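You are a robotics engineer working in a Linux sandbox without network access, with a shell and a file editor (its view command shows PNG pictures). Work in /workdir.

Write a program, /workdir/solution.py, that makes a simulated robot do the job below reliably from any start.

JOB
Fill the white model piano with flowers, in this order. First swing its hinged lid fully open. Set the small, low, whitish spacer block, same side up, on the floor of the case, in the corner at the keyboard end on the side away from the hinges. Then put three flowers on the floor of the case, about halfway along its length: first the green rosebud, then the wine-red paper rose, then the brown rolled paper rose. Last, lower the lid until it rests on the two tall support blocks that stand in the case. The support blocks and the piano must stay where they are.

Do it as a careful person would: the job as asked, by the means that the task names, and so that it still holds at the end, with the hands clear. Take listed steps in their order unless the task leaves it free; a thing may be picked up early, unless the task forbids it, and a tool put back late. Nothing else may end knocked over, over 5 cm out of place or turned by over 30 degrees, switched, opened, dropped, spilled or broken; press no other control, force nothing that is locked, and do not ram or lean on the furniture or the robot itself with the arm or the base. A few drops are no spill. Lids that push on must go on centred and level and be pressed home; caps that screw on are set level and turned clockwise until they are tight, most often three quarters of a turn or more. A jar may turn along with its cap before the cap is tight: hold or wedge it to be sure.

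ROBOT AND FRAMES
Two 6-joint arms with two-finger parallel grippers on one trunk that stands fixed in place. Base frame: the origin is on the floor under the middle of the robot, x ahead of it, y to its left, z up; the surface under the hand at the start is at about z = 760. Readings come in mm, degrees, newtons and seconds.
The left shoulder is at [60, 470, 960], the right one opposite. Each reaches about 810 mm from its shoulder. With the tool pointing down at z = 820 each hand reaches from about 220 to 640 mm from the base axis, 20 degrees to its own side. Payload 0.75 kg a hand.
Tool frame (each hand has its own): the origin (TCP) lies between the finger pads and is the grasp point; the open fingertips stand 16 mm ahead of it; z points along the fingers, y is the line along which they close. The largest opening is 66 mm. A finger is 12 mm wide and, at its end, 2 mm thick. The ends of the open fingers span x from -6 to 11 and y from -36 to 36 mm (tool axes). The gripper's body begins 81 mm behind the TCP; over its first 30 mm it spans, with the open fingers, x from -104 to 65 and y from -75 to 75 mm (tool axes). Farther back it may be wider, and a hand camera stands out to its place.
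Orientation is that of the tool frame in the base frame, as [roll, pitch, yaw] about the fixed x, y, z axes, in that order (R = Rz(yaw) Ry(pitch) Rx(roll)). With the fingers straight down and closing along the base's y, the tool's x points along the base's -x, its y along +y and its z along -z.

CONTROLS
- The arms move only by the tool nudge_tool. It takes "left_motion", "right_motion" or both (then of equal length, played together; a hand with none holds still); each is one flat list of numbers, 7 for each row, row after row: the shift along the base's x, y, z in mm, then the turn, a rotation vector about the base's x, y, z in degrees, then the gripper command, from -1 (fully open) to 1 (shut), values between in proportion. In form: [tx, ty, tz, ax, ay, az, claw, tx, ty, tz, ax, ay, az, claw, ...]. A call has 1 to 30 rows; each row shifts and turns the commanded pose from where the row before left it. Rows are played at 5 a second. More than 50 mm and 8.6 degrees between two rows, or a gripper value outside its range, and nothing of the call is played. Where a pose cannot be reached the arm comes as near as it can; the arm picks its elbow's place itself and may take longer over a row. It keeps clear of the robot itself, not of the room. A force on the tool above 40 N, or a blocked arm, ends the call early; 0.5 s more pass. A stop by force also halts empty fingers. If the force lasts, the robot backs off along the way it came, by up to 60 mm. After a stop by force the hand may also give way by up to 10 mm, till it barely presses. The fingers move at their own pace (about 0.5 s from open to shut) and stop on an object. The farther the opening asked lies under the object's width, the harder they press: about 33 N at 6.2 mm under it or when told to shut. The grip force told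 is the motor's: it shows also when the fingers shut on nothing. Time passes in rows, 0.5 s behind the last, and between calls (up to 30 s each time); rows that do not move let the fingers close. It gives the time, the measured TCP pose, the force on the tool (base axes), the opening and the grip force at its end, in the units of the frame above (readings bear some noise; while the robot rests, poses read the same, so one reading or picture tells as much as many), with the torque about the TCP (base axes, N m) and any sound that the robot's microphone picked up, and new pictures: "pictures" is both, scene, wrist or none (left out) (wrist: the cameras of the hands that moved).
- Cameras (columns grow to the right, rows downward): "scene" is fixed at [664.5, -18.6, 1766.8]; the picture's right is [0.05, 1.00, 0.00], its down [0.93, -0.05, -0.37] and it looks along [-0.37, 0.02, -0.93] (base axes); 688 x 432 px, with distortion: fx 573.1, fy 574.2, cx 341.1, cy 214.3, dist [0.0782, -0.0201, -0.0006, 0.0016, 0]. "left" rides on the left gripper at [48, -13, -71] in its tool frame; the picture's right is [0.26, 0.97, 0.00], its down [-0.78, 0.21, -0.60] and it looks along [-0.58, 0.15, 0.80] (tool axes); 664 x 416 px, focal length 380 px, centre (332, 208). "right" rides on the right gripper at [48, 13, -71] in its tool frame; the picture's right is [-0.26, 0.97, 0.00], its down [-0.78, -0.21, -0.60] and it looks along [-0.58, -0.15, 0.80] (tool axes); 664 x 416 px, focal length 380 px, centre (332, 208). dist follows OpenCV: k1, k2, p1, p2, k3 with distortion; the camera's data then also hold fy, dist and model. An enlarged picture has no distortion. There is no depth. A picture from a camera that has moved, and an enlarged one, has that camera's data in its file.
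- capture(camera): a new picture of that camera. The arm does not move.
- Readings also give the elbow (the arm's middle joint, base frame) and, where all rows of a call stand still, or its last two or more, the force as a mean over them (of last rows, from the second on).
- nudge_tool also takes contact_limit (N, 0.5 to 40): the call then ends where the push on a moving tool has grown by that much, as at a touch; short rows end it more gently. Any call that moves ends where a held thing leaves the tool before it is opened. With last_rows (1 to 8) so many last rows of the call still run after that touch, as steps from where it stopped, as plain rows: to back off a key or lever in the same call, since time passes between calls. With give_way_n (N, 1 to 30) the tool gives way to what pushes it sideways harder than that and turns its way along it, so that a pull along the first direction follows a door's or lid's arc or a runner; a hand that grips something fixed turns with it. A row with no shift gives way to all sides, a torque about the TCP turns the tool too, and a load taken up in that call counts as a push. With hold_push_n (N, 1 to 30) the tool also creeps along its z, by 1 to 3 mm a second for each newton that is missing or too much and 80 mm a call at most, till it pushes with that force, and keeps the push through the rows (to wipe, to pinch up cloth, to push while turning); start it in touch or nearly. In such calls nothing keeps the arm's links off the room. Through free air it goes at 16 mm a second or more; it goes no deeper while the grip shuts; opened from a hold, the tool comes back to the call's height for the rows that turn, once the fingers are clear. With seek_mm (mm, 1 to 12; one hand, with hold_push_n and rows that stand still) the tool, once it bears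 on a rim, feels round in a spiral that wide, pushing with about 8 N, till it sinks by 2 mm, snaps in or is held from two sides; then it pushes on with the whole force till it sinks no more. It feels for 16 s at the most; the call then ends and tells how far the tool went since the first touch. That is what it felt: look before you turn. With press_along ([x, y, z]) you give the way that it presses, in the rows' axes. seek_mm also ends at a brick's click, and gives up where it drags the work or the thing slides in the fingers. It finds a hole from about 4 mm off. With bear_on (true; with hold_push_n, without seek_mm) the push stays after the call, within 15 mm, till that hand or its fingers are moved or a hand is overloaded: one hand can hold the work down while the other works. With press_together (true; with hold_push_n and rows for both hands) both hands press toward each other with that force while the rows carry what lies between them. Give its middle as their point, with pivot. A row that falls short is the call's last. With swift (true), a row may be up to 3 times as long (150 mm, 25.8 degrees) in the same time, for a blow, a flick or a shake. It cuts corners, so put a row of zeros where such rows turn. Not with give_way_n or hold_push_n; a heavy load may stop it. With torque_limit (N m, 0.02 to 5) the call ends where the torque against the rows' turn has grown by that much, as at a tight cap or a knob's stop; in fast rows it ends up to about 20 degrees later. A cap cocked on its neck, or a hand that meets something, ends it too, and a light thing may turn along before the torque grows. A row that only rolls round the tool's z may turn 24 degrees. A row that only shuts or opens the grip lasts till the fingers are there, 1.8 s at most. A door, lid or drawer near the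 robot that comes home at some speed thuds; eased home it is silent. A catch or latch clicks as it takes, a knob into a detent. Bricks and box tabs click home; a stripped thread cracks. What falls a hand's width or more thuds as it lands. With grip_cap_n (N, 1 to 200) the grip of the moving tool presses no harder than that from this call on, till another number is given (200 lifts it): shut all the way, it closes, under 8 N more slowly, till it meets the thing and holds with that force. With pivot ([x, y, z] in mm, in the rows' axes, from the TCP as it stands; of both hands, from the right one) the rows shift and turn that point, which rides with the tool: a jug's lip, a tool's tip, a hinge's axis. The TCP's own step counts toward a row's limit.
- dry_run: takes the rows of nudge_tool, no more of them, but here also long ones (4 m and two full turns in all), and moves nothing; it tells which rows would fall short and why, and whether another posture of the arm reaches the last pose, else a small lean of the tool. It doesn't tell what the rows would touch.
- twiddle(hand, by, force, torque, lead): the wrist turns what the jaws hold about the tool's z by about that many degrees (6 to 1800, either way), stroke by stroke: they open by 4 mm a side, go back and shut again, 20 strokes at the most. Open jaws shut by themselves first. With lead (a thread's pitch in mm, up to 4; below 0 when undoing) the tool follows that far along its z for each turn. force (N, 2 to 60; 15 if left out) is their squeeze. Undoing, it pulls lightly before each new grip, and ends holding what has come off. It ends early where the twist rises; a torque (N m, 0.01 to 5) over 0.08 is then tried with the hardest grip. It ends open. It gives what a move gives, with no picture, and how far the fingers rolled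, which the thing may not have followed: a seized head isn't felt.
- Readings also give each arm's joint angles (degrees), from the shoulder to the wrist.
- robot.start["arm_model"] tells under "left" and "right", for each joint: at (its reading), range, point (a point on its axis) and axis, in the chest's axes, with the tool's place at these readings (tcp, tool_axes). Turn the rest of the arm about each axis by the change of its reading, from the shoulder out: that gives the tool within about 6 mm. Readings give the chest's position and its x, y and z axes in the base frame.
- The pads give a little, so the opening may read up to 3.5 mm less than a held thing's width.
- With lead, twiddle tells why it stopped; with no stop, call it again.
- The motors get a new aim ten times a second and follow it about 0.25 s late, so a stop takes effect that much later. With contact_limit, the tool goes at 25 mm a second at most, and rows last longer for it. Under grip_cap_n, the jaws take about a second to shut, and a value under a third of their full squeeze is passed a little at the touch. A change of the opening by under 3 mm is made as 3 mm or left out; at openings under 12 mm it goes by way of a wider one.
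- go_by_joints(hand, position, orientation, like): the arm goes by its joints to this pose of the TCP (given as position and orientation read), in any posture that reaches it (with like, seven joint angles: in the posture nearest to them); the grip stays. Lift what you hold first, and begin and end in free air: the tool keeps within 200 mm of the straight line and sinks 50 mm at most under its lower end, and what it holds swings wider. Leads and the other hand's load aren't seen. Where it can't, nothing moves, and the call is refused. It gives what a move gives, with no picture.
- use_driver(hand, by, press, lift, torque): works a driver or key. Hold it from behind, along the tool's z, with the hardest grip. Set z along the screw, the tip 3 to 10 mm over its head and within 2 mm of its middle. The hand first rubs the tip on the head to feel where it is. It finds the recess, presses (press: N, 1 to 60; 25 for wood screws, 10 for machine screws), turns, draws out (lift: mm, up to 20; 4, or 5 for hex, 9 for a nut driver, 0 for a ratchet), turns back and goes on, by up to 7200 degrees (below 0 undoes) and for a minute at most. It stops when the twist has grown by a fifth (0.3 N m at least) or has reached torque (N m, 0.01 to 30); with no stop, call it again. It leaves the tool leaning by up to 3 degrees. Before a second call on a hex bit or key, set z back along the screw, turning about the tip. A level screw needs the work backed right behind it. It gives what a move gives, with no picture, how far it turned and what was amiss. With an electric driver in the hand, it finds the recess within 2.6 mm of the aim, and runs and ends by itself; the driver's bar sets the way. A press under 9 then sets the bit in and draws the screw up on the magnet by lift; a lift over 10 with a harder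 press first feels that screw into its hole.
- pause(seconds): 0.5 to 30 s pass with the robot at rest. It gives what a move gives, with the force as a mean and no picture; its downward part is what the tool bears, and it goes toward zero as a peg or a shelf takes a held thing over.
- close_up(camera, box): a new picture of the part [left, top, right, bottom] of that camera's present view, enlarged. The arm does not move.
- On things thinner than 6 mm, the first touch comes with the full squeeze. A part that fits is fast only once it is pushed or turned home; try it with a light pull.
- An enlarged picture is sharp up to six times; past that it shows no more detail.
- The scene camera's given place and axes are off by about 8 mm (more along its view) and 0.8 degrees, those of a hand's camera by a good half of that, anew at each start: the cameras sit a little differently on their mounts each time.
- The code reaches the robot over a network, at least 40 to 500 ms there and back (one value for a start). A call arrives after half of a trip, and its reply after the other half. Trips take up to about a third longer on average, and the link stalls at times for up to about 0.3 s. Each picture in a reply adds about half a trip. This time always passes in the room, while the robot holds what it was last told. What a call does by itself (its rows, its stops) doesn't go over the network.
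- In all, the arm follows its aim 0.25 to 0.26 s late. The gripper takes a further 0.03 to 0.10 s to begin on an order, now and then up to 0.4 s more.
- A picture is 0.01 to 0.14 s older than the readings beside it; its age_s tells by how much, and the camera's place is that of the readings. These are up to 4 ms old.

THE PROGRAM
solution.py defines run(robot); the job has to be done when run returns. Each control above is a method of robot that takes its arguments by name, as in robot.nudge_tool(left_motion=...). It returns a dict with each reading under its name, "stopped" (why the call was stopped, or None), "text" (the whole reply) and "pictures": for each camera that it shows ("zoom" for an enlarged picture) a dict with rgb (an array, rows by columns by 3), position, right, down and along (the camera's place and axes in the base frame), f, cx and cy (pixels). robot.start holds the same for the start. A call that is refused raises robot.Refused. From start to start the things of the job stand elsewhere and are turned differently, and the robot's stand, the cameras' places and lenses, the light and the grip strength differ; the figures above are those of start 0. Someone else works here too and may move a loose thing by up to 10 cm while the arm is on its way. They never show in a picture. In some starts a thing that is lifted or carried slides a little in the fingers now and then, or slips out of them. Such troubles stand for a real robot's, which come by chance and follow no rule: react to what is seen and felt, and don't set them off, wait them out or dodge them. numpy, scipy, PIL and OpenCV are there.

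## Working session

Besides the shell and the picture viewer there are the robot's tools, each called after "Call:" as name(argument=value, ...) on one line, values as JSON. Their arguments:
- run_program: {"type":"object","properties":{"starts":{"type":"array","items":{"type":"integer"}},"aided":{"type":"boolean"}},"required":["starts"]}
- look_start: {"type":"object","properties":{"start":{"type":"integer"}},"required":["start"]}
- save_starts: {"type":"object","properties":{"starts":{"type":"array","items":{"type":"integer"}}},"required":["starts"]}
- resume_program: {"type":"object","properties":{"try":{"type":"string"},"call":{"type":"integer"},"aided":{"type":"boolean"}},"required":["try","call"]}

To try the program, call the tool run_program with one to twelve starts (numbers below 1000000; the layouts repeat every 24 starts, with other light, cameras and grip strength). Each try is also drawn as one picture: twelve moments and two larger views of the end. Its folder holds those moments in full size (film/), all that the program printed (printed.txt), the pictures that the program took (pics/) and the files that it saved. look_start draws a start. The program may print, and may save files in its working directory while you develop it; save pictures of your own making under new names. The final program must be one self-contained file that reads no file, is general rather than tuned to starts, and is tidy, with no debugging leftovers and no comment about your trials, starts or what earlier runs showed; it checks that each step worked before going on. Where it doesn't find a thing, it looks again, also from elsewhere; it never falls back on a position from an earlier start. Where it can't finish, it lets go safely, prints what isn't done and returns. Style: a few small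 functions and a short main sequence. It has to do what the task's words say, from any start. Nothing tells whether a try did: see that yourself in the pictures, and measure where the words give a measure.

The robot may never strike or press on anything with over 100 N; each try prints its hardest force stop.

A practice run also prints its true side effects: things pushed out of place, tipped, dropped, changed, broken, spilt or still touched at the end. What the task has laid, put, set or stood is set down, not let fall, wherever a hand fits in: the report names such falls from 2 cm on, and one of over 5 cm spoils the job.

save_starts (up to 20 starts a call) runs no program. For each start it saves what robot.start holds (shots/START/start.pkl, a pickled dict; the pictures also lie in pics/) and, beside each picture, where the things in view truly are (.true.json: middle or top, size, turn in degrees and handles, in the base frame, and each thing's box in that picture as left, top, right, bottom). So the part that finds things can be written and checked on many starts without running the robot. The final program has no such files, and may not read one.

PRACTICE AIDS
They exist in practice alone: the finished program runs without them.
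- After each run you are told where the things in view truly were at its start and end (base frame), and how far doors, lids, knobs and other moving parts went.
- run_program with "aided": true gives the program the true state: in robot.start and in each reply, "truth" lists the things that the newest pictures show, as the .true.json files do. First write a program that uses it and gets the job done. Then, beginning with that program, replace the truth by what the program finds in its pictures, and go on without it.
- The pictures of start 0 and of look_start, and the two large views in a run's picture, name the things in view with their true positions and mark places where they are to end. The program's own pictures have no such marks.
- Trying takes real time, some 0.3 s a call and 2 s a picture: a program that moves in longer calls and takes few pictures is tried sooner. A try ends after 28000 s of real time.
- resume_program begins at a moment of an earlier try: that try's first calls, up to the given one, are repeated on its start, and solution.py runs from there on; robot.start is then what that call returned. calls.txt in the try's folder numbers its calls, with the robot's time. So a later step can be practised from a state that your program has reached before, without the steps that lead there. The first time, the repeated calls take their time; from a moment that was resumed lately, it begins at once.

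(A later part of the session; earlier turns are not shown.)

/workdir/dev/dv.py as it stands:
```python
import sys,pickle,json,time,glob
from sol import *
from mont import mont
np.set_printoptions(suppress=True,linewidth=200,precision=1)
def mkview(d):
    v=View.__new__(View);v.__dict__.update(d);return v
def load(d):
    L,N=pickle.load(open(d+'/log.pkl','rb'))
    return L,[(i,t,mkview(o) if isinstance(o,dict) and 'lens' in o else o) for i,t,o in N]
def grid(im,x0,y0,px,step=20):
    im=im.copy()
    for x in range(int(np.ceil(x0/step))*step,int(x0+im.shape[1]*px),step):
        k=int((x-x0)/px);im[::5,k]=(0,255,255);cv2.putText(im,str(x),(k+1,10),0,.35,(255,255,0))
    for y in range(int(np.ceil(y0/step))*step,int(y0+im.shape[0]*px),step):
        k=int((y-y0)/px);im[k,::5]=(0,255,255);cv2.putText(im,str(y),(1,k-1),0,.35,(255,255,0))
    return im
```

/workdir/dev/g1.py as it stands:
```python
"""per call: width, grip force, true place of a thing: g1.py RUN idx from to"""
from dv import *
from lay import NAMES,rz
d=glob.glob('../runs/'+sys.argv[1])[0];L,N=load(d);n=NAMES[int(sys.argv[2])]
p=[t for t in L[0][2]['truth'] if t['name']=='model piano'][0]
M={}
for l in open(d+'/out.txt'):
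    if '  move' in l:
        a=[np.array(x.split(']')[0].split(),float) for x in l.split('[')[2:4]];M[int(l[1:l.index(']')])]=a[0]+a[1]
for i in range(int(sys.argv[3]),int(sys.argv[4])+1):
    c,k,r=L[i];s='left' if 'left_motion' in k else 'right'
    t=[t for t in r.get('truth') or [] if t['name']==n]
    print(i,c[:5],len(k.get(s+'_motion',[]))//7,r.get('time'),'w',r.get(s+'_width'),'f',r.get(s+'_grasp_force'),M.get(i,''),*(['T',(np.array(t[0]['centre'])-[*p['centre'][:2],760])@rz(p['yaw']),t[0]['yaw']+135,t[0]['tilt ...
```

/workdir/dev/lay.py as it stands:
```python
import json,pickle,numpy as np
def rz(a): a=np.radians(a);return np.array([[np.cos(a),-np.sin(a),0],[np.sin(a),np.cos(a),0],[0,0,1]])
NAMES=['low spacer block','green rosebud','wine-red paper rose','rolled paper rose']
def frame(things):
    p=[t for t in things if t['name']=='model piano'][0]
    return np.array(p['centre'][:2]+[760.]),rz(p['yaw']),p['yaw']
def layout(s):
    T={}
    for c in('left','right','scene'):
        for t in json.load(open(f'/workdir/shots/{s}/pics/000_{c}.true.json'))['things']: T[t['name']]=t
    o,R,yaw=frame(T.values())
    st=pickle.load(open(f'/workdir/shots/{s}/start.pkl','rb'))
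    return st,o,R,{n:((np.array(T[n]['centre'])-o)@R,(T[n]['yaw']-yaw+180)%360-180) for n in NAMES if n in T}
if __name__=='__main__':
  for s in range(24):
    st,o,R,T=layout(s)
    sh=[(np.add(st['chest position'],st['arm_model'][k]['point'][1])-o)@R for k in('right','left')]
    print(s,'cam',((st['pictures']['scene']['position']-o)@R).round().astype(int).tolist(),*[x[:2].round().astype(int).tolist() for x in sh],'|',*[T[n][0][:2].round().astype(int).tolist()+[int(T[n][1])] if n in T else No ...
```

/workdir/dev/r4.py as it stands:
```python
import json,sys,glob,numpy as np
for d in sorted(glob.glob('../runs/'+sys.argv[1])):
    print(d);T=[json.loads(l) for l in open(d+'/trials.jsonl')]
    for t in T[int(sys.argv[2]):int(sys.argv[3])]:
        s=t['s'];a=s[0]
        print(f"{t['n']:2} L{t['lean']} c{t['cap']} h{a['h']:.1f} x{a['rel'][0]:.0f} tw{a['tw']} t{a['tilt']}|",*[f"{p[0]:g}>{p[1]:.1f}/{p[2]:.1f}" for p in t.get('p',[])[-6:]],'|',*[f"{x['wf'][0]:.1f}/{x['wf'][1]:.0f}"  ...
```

Call:
run_program(starts=[41,37,42,29], aided=true)

```text
start 41: the program ran to its end; ended at 267 s after 164 calls; force stops 0; side effects: none; picture: runs/030_start41/film.png
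truly, at the start (base frame, mm): piano lid middle [499.0, -68.0, 873.0], turned to 11.9 degrees (shut 12.0, open 96.0); low spacer block middle [454.0, -206.0, 768.0], turned 153.0 degrees; piano case front corner top [415.0, -68.0, 835.0], turned -135.0 degrees; green rosebud middle [351.0, -127.0, 773.0], turned -127.0 degrees; piano case top [513.0, -57.0, 835.0], turned -135.0 degrees; wine-red paper rose middle [402.0, -163.0, 774.0], turned 76.0 degrees; rolled paper rose middle [438.0, 85.0, 768.0], turned -179.0 degrees; tall support block middle [530.0, -124.0, 853.0], turned -135.0 degrees; model piano middle [488.0, -78.0, 808.0], turned -135.0 degrees
truly, at the end (base frame, mm): piano lid middle [499.0, -68.0, 873.0], turned to 11.9 degrees (shut 12.0, open 96.0); low spacer block middle [454.0, -206.0, 768.0], turned 153.0 degrees; piano case front corner top [415.0, -68.0, 835.0], turned -135.0 degrees; green rosebud middle [351.0, -127.0, 773.0], turned -127.0 degrees; piano case top [513.0, -57.0, 835.0], turned -135.0 degrees; wine-red paper rose middle [412.0, -163.0, 774.0], turned 74.0 degrees; rolled paper rose middle [438.0, 85.0, 768.0], turned -179.0 degrees; model piano middle [488.0, -78.0, 808.0], turned -135.0 degrees; tall support block middle [530.0, -124.0, 853.0], turned -135.0 degrees; sanding block middle [530.0, -361.0, 775.0], turned -45.0 degrees; wooden craft stick middle [682.0, -110.0, 761.0], turned -49.0 degrees; large wooden heart middle [741.0, -261.0, 761.0], turned -130.0 degrees; art brush middle [682.0, -407.0, 765.0], turned -45.0 degrees; art brush middle [701.0, -387.0, 765.0], turned -45.0 degrees; art brush middle [721.0, -368.0, 765.0], turned -45.0 degrees; sponge middle [647.0, -484.0, 776.0]
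truly, parts that move: piano lid turns from 12 (shut) to 96 (open) degrees: 11.9 at the start, 11.9 to 11.9 on the way, 11.9 at the end

start 37: the program ran to its end; ended at 573 s after 330 calls; force stops 0; side effects: rose wine broken; picture: runs/030_start37/film.png
truly, at the start (base frame, mm): piano lid middle [499.0, -68.0, 873.0], turned to 11.9 degrees (shut 12.0, open 96.0); low spacer block middle [434.0, -204.0, 768.0], turned -72.0 degrees; piano case front corner top [415.0, -68.0, 835.0], turned -135.0 degrees; green rosebud middle [330.0, -89.0, 773.0], turned 175.0 degrees; piano case top [513.0, -57.0, 835.0], turned -135.0 degrees; wine-red paper rose middle [380.0, -134.0, 774.0], turned 150.0 degrees; rolled paper rose middle [484.0, 109.0, 768.0], turned -99.0 degrees; tall support block middle [530.0, -124.0, 853.0], turned -135.0 degrees; model piano middle [488.0, -78.0, 808.0], turned -135.0 degrees
truly, at the end (base frame, mm): piano lid middle [499.0, -68.0, 873.0], turned to 11.9 degrees (shut 12.0, open 96.0); low spacer block middle [434.0, -204.0, 768.0], turned -72.0 degrees; piano case front corner top [415.0, -68.0, 835.0], turned -135.0 degrees; green rosebud middle [330.0, -89.0, 773.0], turned 175.0 degrees; piano case top [513.0, -57.0, 835.0], turned -135.0 degrees; wine-red paper rose middle [372.0, -174.0, 774.0], turned 146.0 degrees; rolled paper rose middle [484.0, 109.0, 768.0], turned -99.0 degrees; model piano middle [488.0, -78.0, 808.0], turned -135.0 degrees; sanding block middle [530.0, -361.0, 775.0], turned -45.0 degrees; wooden craft stick middle [682.0, -110.0, 761.0], turned -49.0 degrees; large wooden heart middle [741.0, -261.0, 761.0], turned -130.0 degrees
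truly, parts that move: piano lid turns from 12 (shut) to 96 (open) degrees: 11.9 at the start, 11.9 to 11.9 on the way, 11.9 at the end

start 42: the program ran to its end; ended at 583 s after 341 calls; force stops 0; side effects: none; picture: runs/030_start42/film.png
truly, at the start (base frame, mm): piano lid middle [499.0, -68.0, 873.0], turned to 11.9 degrees (shut 12.0, open 96.0); low spacer block middle [444.0, -185.0, 768.0], turned 27.0 degrees; green rosebud middle [311.0, -24.0, 773.0], turned -125.0 degrees; piano case top [513.0, -57.0, 835.0], turned -135.0 degrees; wine-red paper rose middle [359.0, -154.0, 774.0], turned 131.0 degrees; rolled paper rose middle [503.0, 159.0, 768.0], turned -149.0 degrees; tall support block middle [445.0, -38.0, 853.0], turned -135.0 degrees; tall support block middle [530.0, -124.0, 853.0], turned -135.0 degrees; model piano middle [488.0, -78.0, 808.0], turned -135.0 degrees
truly, at the end (base frame, mm): piano lid middle [499.0, -68.0, 873.0], turned to 11.9 degrees (shut 12.0, open 96.0); low spacer block middle [444.0, -185.0, 768.0], turned 27.0 degrees; green rosebud middle [311.0, -24.0, 773.0], turned -125.0 degrees; piano case top [513.0, -57.0, 835.0], turned -135.0 degrees; wine-red paper rose middle [356.0, -106.0, 774.0], turned 97.0 degrees; rolled paper rose middle [503.0, 159.0, 768.0], turned -149.0 degrees; tall support block middle [445.0, -38.0, 853.0], turned -135.0 degrees; model piano middle [488.0, -78.0, 808.0], turned -135.0 degrees; sanding block middle [530.0, -361.0, 775.0], turned -45.0 degrees; wooden craft stick middle [682.0, -109.0, 761.0], turned -49.0 degrees; large wooden heart middle [741.0, -261.0, 761.0], turned -130.0 degrees
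truly, parts that move: piano lid turns from 12 (shut) to 96 (open) degrees: 11.9 at the start, 11.9 to 11.9 on the way, 11.9 at the end

start 29: the program ran to its end; ended at 621 s after 316 calls; force stops 0; side effects: rose wine broken; picture: runs/030_start29/film.png
truly, at the start (base frame, mm): piano lid middle [534.0, -33.0, 873.0], turned to 11.9 degrees (shut 12.0, open 96.0); low spacer block middle [485.0, -165.0, 768.0], turned 101.0 degrees; piano case front corner top [450.0, -32.0, 835.0], turned -135.0 degrees; green rosebud middle [368.0, -47.0, 773.0], turned 15.0 degrees; piano case top [549.0, -22.0, 835.0], turned -135.0 degrees; wine-red paper rose middle [441.0, -124.0, 774.0], turned 103.0 degrees; rolled paper rose middle [578.0, 168.0, 768.0], turned 41.0 degrees; tall support block middle [480.0, -3.0, 853.0], turned -135.0 degrees; tall support block middle [566.0, -88.0, 853.0], turned -135.0 degrees; model piano middle [523.0, -42.0, 808.0], turned -135.0 degrees
truly, at the end (base frame, mm): piano lid middle [534.0, -33.0, 873.0], turned to 11.9 degrees (shut 12.0, open 96.0); low spacer block middle [485.0, -165.0, 768.0], turned 101.0 degrees; green rosebud middle [368.0, -47.0, 773.0], turned 15.0 degrees; piano case top [549.0, -22.0, 835.0], turned -135.0 degrees; wine-red paper rose middle [418.0, -110.0, 774.0], turned 92.0 degrees; rolled paper rose middle [578.0, 168.0, 768.0], turned 41.0 degrees; tall support block middle [480.0, -3.0, 853.0], turned -135.0 degrees; model piano middle [523.0, -42.0, 808.0], turned -135.0 degrees; tall support block middle [566.0, -88.0, 853.0], turned -135.0 degrees; sanding block middle [566.0, -325.0, 775.0], turned -45.0 degrees; wooden craft stick middle [718.0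, -74.0, 761.0], turned -49.0 degrees; large wooden heart middle [777.0, -225.0, 761.0], turned -130.0 degrees; art brush middle [717.0, -372.0, 765.0], turned -45.0 degrees; art brush middle [737.0, -352.0, 765.0], turned -45.0 degrees; art brush middle [757.0, -332.0, 765.0], turned -45.0 degrees; sponge middle [682.0, -449.0, 776.0]
truly, parts that move: piano lid turns from 12 (shut) to 96 (open) degrees: 11.9 at the start, 11.9 to 11.9 on the way, 11.9 at the end
```

```bash
cd /workdir/dev; python3 r4.py '030*' 0 14 | sed 's/[0-9.]*>//g'
```

```text
../runs/030_start29
 1 L30 c1 h4.0 x2 tw13 t0| 35.3/0.1 19.9/0.0 | 47.9/0 |x2 LOST
 2 L0 c1 h4.4 x-1 tw-7 t0| 31.8/0.0 23.1/4.7 18.5/2.1 18.2/3.7 18.2/3.6 18.2/3.4 | 18.2/3 18.2/3 |x-1 
 3 L-25 c1 h5.6 x-3 tw-15 t1| 33.2/0.0 21.7/2.1 21.3/0.6 21.3/0.2 21.3/1.0 21.3/0.1 | 21.3/0 21.3/1 |x-2 
 4 L-25 c1 h4.7 x3 tw-7 t1| 29.4/0.1 19.9/2.1 19.9/1.5 19.9/1.7 19.9/1.9 19.9/1.8 | 19.9/2 19.9/2 |x3 
 5 L30 c1 h3.6 x-0 tw-20 t1| 29.0/0.0 23.1/0.9 17.5/0.9 18.2/2.9 18.2/3.1 18.2/3.2 | 18.2/3 18.2/3 |x1 
 6 L-25 c1 h7.3 x-0 tw3 t1| 38.1/0.0 23.4/1.2 17.1/5.1 15.0/4.0 15.0/3.6 15.0/3.3 | 15.0/3 15.4/3 |x0 LOST
 7 L30 c1 h4.3 x-2 tw-5 t1| 38.1/0.0 23.4/0.0 20.6/0.9 20.6/0.9 20.6/0.9 20.6/0.5 | 20.6/0 20.6/1 |x-4 
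 8 L-25 c1 h6.5 x-0 tw20 t1| 37.4/0.1 21.3/6.2 19.9/1.1 19.9/1.0 19.9/0.4 19.9/0.9 | 19.9/1 19.9/1 |x0 LOST
 9 L30 c1 h5.7 x1 tw-4 t1| 34.6/0.0 21.3/4.8 19.9/1.3 19.9/0.4 19.9/1.3 19.9/0.9 | 19.9/1 19.9/0 |x2 
10 L-25 c1 h6.0 x-2 tw5 t1| 36.0/0.1 22.0/2.9 18.5/0.2 16.4/2.8 16.4/2.9 16.4/3.0 | 16.4/3 16.4/2 |x-1 
11 L-25 c1 h6.0 x-3 tw9 t1| 21.7/5.6 17.5/2.0 17.5/2.6 17.5/2.5 17.5/2.1 17.5/2.3 | 17.5/2 17.5/2 |x-2 
12 L30 c1 h4.5 x4 tw-18 t1| 31.5/0.1 19.9/0.8 19.9/0.6 19.9/0.7 19.9/0.6 19.9/0.5 | 19.9/0 19.9/1 |x6 
13 L30 c1 h5.9 x2 tw13 t1| 28.7/0.1 18.5/7.1 17.1/3.3 17.1/2.7 17.1/2.7 17.1/3.3 | 17.1/3 17.1/3 |x2 
14 L30 c1 h6.5 x1 tw-10 t1| 32.2/0.1 20.6/1.6 18.5/7.7 17.5/2.4 17.5/2.3 17.5/2.4 | 17.5/2 17.5/2 |x2 
../runs/030_start37
 0 L30 c1 h7.2 x-2 tw13 t0| 29.0/0.1 21.1/2.0 21.1/2.4 21.1/2.2 21.1/2.2 21.1/1.7 | 21.1/2 21.1/2 |x-3 
 1 L15 c1 h3.8 x1 tw12 t0| 32.2/0.1 26.6/1.1 26.4/0.4 26.4/0.3 26.4/0.7 26.4/0.7 | 26.4/1 26.4/1 |x2 
 2 L-25 c1 h4.5 x-1 tw-24 t0| 38.4/0.0 26.9/1.0 22.1/7.3 21.8/2.4 21.8/2.4 21.8/2.1 | 21.8/2 21.8/2 |x-2 
 3 L30 c1 h4.1 x-1 tw-20 t0| 26.9/3.4 25.9/0.8 19.4/8.8 18.7/3.5 18.7/3.7 18.7/3.9 | 18.7/4 18.7/4 |x-0 
 4 L-25 c1 h6.1 x-1 tw-22 t0| 32.6/0.0 24.0/1.3 18.5/0.4 18.7/3.4 18.7/3.4 18.7/3.0 | 18.7/3 18.7/3 |x-1 
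 5 L15 c1 h3.5 x-3 tw-15 t0| 32.9/0.1 24.2/1.4 22.8/9.2 20.2/3.6 19.9/2.8 19.9/3.0 | 19.9/3 19.9/3 |x-4 
 6 L15 c1 h3.9 x0 tw-6 t0| 34.8/0.1 25.0/7.1 22.6/1.1 22.6/1.2 22.6/1.2 22.6/1.2 | 22.6/1 22.6/1 |x0 
 7 L-25 c1 h6.7 x-1 tw-21 t0| 32.4/0.0 24.0/1.0 19.9/0.5 19.7/2.0 19.7/1.7 19.7/2.4 | 19.7/2 19.7/3 |x-1 
 8 L0 c1 h4.9 x-1 tw-21 t0| 32.6/0.0 24.0/0.7 21.6/1.4 21.6/0.8 21.6/1.4 21.6/1.3 | 21.6/1 21.6/1 |x-2 
 9 L0 c1 h5.0 x-1 tw-15 t0| 37.7/0.1 25.7/0.0 23.0/1.4 22.8/0.7 22.8/1.1 22.8/0.8 | 22.8/1 22.8/1 |x-1 
10 L30 c1 h5.3 x2 tw-24 t0| 36.0/0.2 24.0/0.5 18.0/8.0 18.7/2.6 18.7/2.6 18.7/2.6 | 18.7/3 18.7/3 |x3 
11 L0 c1 h3.7 x-2 tw-15 t0| 38.9/0.1 25.9/0.1 24.0/0.4 20.2/3.6 19.9/2.6 19.9/2.1 | 19.9/2 19.9/2 |x-2 
12 L0 c1 h3.8 x-1 tw-4 t0| 37.9/0.1 25.9/0.1 23.3/0.7 23.3/0.5 23.3/0.7 23.3/1.2 | 23.3/1 23.3/1 |x-1 LOST
13 L30 c1 h7.1 x3 tw-9 t0| 23.5/0.9 20.4/8.5 20.4/1.7 20.4/1.0 20.4/1.8 20.4/1.5 | 20.4/2 20.4/1 |x3 
../runs/030_start41
 0 L30 c1 h6.8 x-2 tw16 t0| 32.0/0.1 23.5/1.6 23.5/1.2 23.5/1.1 23.5/1.0 23.5/1.2 | 23.5/1 23.5/1 |x-5 LOST
 1 L30 c1 h6.4 x-1 tw25 t0| 33.3/0.0 25.2/2.0 24.5/0.9 24.5/0.7 24.5/0.9 24.5/0.6 | 24.5/1 24.5/1 |x-1 LOST
 2 L30 c1 h4.0 x-4 tw22 t0| 37.4/0.0 26.2/1.7 23.1/0.2 19.7/2.9 20.1/3.5 20.1/3.7 | 20.1/4 20.1/3 |x-3 LOST
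 3 L30 c1 h4.4 x-1 tw22 t0| 37.7/0.1 26.2/0.5 22.1/9.5 21.8/2.7 21.8/2.1 21.8/3.1 | 21.8/3 21.8/3 |x-2 
 4 L30 c1 h3.6 x-2 tw23 t0| 29.6/0.0 21.8/1.9 22.1/2.1 22.1/2.4 22.1/1.7 22.1/2.1 | 22.1/2 22.1/3 |x-2 LOST
 5 L30 c1 h4.7 x1 tw24 t0| 38.1/0.0 26.5/1.4 26.2/0.4 26.2/0.7 26.2/0.5 26.2/0.0 | 26.2/0 26.2/0 |x2 LOST
 6 L30 c1 h5.0 x-0 tw22 t0| 29.2/0.0 23.1/5.3 21.1/2.6 21.1/2.9 21.1/2.8 21.1/2.7 | 21.1/3 21.1/2 |x1 LOST
 7 L30 c1 h7.0 x0 tw23 t0| 38.1/0.2 25.2/6.1 20.1/8.0 20.7/2.5 20.7/2.2 20.7/2.8 | 20.7/3 20.7/3 |x-0 
 8 L30 c1 h4.4 x-3 tw22 t0| 26.2/2.2 20.7/2.3 21.4/2.4 21.4/2.6 21.4/2.4 21.4/2.1 | 21.4/2 21.4/3 |x-2 LOST
 9 L30 c1 h3.9 x-1 tw24 t0| 32.0/0.1 25.2/1.5 24.8/1.2 24.8/1.3 24.8/1.0 24.8/1.1 | 24.8/1 24.8/0 |x-1 
../runs/030_start42
 0 L0 c1 h3.2 x3 tw-18 t0| 32.0/0.1 26.4/0.8 26.2/0.5 20.7/5.3 20.7/2.8 20.7/3.1 | 20.7/3 20.7/3 |x2 
 1 L30 c1 h5.3 x2 tw-25 t0| 28.7/0.0 24.1/0.8 24.0/1.1 24.0/1.0 24.0/0.7 24.0/1.1 | 24.0/1 24.0/1 |x2 
 2 L30 c1 h3.6 x-1 tw-23 t0| 26.7/2.3 22.4/6.0 22.1/1.6 21.9/2.0 21.9/2.3 21.9/1.8 | 21.9/2 21.9/2 |x-2 
 3 L-25 c1 h5.2 x-4 tw-20 t0| 32.0/0.1 20.7/8.0 19.6/2.9 19.6/3.5 19.6/3.4 19.6/3.0 | 19.6/3 19.6/3 |x-4 
 4 L-25 c1 h4.1 x-1 tw-23 t0| 26.4/1.7 23.0/0.6 20.9/2.6 20.9/2.9 20.9/3.1 20.9/2.5 | 20.9/2 20.9/2 |x-1 
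 5 L-25 c1 h6.0 x2 tw-12 t0| 35.9/0.1 27.0/0.6 22.8/3.0 22.3/1.4 22.3/1.8 22.3/1.7 | 22.3/2 22.3/2 |x4 
 6 L-25 c1 h4.2 x-2 tw-21 t0| 38.4/0.1 26.4/5.5 24.7/1.2 24.7/0.4 24.7/1.2 24.7/1.0 | 24.7/1 24.7/1 |x-2 
 7 L30 c1 h4.0 x1 tw-24 t0| 37.6/0.1 26.5/2.6 25.0/8.8 19.6/7.9 19.7/3.6 20.1/3.2 | 20.1/3 20.1/3 |x-0 
 8 L30 c1 h7.5 x1 tw-7 t0| 38.1/0.1 26.7/1.7 24.0/0.3 24.0/0.3 24.0/0.5 24.0/1.3 | 24.0/1 24.0/0 |x1 
 9 L-25 c1 h5.9 x-2 tw-25 t0| 32.0/0.0 23.1/1.6 23.1/1.1 23.1/0.8 23.1/1.1 23.1/1.0 | 23.1/1 23.1/2 |x-2 
10 L30 c1 h6.1 x3 tw-22 t0| 24.5/3.4 23.5/0.9 20.1/9.7 18.9/2.9 19.0/3.3 19.0/2.9 | 19.0/3 19.0/3 |x4 
11 L30 c1 h5.2 x-2 tw-19 t0| 31.1/0.1 26.2/0.6 22.4/1.8 22.4/1.8 22.4/2.0 22.4/2.1 | 22.4/2 22.4/2 |x-2 
12 L30 c1 h4.0 x2 tw-23 t0| 31.5/0.1 21.9/7.3 21.1/2.5 21.1/2.2 21.1/2.6 21.1/2.5 | 21.1/2 21.1/2 |x1 
13 L30 c1 h8.2 x1 tw-1 t0| 35.0/0.1 26.4/0.7 20.7/1.2 20.4/1.3 20.6/2.2 20.6/2.5 | 20.6/2 20.6/2 |x-4 
```

```bash
cd /workdir; cd dev; python3 g1.py 030_start41 2 18 112 | awk '{if ($6<45) print}' | cut -c1-125
```

```text
31 nudge 1 53.4 w 32.0 f 0.1  T [120.9  -0.7  14. ] 211.0 0 
32 nudge 1 54.3 w 23.5 f 1.6  T [119.5   0.7  14. ] 210.0 1 
33 nudge 1 55.2 w 23.5 f 1.2  T [119.5   0.7  14. ] 210.0 1 
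34 nudge 1 56.2 w 23.5 f 1.1  T [119.5   0.7  14. ] 210.0 1 
35 nudge 1 57.2 w 23.5 f 1.0  T [119.5   0.7  14. ] 210.0 1 
36 nudge 1 58.1 w 23.5 f 1.2  T [119.5   0.7  14. ] 210.0 1 
37 nudge 6 60.0 w 23.5 f 0.9 [120.7  -0.6  16.1] T [119.5   0.7  24. ] 210.0 0 
44 nudge 1 74.5 w 33.3 f 0.0  T [120.2  -0.   14. ] 210.0 0 
45 nudge 1 75.5 w 25.2 f 2.0  T [120.2  -0.   14. ] 210.0 0 
46 nudge 1 76.4 w 24.5 f 0.9  T [120.2  -0.   14. ] 210.0 0 
47 nudge 1 77.3 w 24.5 f 0.7  T [120.2  -0.   14. ] 210.0 0 
48 nudge 1 78.3 w 24.5 f 0.9  T [120.2  -0.   14. ] 210.0 0 
49 nudge 1 79.2 w 24.5 f 0.6  T [120.2  -0.   14. ] 210.0 0 
50 nudge 6 81.1 w 24.5 f 1.0 [115.4   2.8  18.2] T [118.1   0.7  26. ] 210.0 1 
57 nudge 1 94.8 w 37.4 f 0.0  T [118.1   0.7  14. ] 210.0 0 
58 nudge 1 95.7 w 26.2 f 1.7  T [118.1   0.7  14. ] 210.0 0 
59 nudge 1 97.2 w 23.1 f 0.2  T [118.1   0.7  14. ] 210.0 0 
60 nudge 1 98.6 w 19.7 f 2.9  T [118.8  -0.   14. ] 211.0 0 
61 nudge 1 99.5 w 20.1 f 3.5  T [118.1   0.7  14. ] 211.0 0 
62 nudge 1 100.5 w 20.1 f 3.7  T [118.1   0.7  14. ] 211.0 0 
63 nudge 6 102.5 w 20.1 f 3.4 [116.9   3.2  15.7] T [118.1   2.1  25. ] 211.0 0 
70 nudge 1 115.8 w 37.7 f 0.1  T [117.4   1.4  14. ] 210.0 0 
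71 nudge 1 116.8 w 26.2 f 0.5  T [118.1   2.1  14. ] 210.0 0 
72 nudge 1 118.2 w 22.1 f 9.5  T [118.1   0.7  14. ] 211.0 0 
73 nudge 1 119.1 w 21.8 f 2.7  T [118.1   0.7  14. ] 211.0 0 
74 nudge 1 120.0 w 21.8 f 2.1  T [118.1   0.7  14. ] 211.0 0 
75 nudge 1 121.0 w 21.8 f 3.1  T [117.4   1.4  14. ] 210.0 0 
76 nudge 6 122.9 w 21.8 f 2.2 [113.1   5.1  13.7] T [116.7   2.1  23. ] 210.0 0 
77 nudge 5 124.7 w 21.8 f 2.8 [112.8   4.7  16.6] T [116.    2.8  26. ] 210.0 0 
78 nudge 8 127.0 w 21.8 f 2.8 [112.1   5.4   5.4] T [116.    2.8  15. ] 210.0 1 
86 nudge 1 142.6 w 29.6 f 0.0  T [114.6   2.8  14. ] 210.0 0 
87 nudge 1 144.3 w 21.8 f 1.9  T [114.6   2.8  14. ] 210.0 1 
88 nudge 1 145.2 w 22.1 f 2.1  T [114.6   2.8  14. ] 210.0 0 
89 nudge 1 146.1 w 22.1 f 2.4  T [114.6   2.8  14. ] 210.0 0 
90 nudge 1 147.1 w 22.1 f 1.7  T [113.8   3.5  14. ] 210.0 0 
91 nudge 1 148.1 w 22.1 f 2.1  T [114.6   2.8  14. ] 210.0 0 
92 nudge 6 150.0 w 22.1 f 2.7 [113.3   4.3  11.7] T [116.    2.8  22. ] 210.0 0 
99 nudge 1 163.6 w 38.1 f 0.0  T [116.7   2.1  14. ] 210.0 0 
100 nudge 1 164.6 w 26.5 f 1.4  T [116.    2.8  14. ] 210.0 0 
101 nudge 1 165.6 w 26.2 f 0.4  T [116.7   3.5  14. ] 210.0 0 
102 nudge 1 166.5 w 26.2 f 0.7  T [116.7   3.5  14. ] 210.0 0 
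103 nudge 1 167.4 w 26.2 f 0.5  T [116.    2.8  14. ] 210.0 0 
104 nudge 1 168.4 w 26.2 f 0.0  T [116.    2.8  14. ] 210.0 0 
105 nudge 6 170.3 w 26.2 f 0.1 [111.9   6.7  14.3] T [117.4   2.8  23. ] 210.0 0 
112 nudge 1 183.8 w 29.2 f 0.0  T [117.4   2.8  14. ] 210.0 0 
```

```bash
cd /workdir && wc -l src/*.py && ls dev runs | head -120
```

```text
  367 src/10_base.py
   65 src/20_room.py
  113 src/25_sight.py
  222 src/30_arm.py
  147 src/40_plan.py
  338 src/60_job.py
 1252 total
dev:
__pycache__
build.py
c1.py
c2.py
c3.py
c4.py
c5.py
d1.py
d2.py
d3.py
dv.py
e1.py
e2.py
ed.py
g1.py
kin.py
lay.py
lib.py
logger.py
m2.sh
mock.py
mont.py
p1.py
p2.py
p3.py
p4.py
r1.py
r2.py
r3.py
r4.py
r5.py
r6.py
show.sh
sol.py
src_015
src_023
t1.py
t2.py
t3.py
t4.py
t5.py
t6.py
t7.py
t8.py
t9.py
trace.py
truev.py
truth.py
v1.py
x1.py
x10.py
x11.py
x2.py
x3.py
x4.py
x5.py
x6.py
x7.py
x8.py
x9.py

runs:
003_start0
004_start0
005_start0
005_start3
006_start21
007_start21
008_start3
009_start3
010_start3
011_start3
012_start11
012_start6
013_start1
013_start2
014_start1
014_start2
015_start10
015_start12
015_start15
015_start16
015_start22
015_start4
015_start5
015_start7
015_start8
015_start9
016_start7
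017_start12
017_start5
017_start7
018_start10
018_start12
018_start7
018_start9
019_start20
019_start9
020_start9
021_start9
022_start9
023_start24
023_start25
023_start26
023_start27
023_start28
023_start29
023_start37
023_start38
023_start41
023_start42
023_start43
023_start47
024_start27
024_start37
024_start41
024_start42
025_start37
025_start41
```

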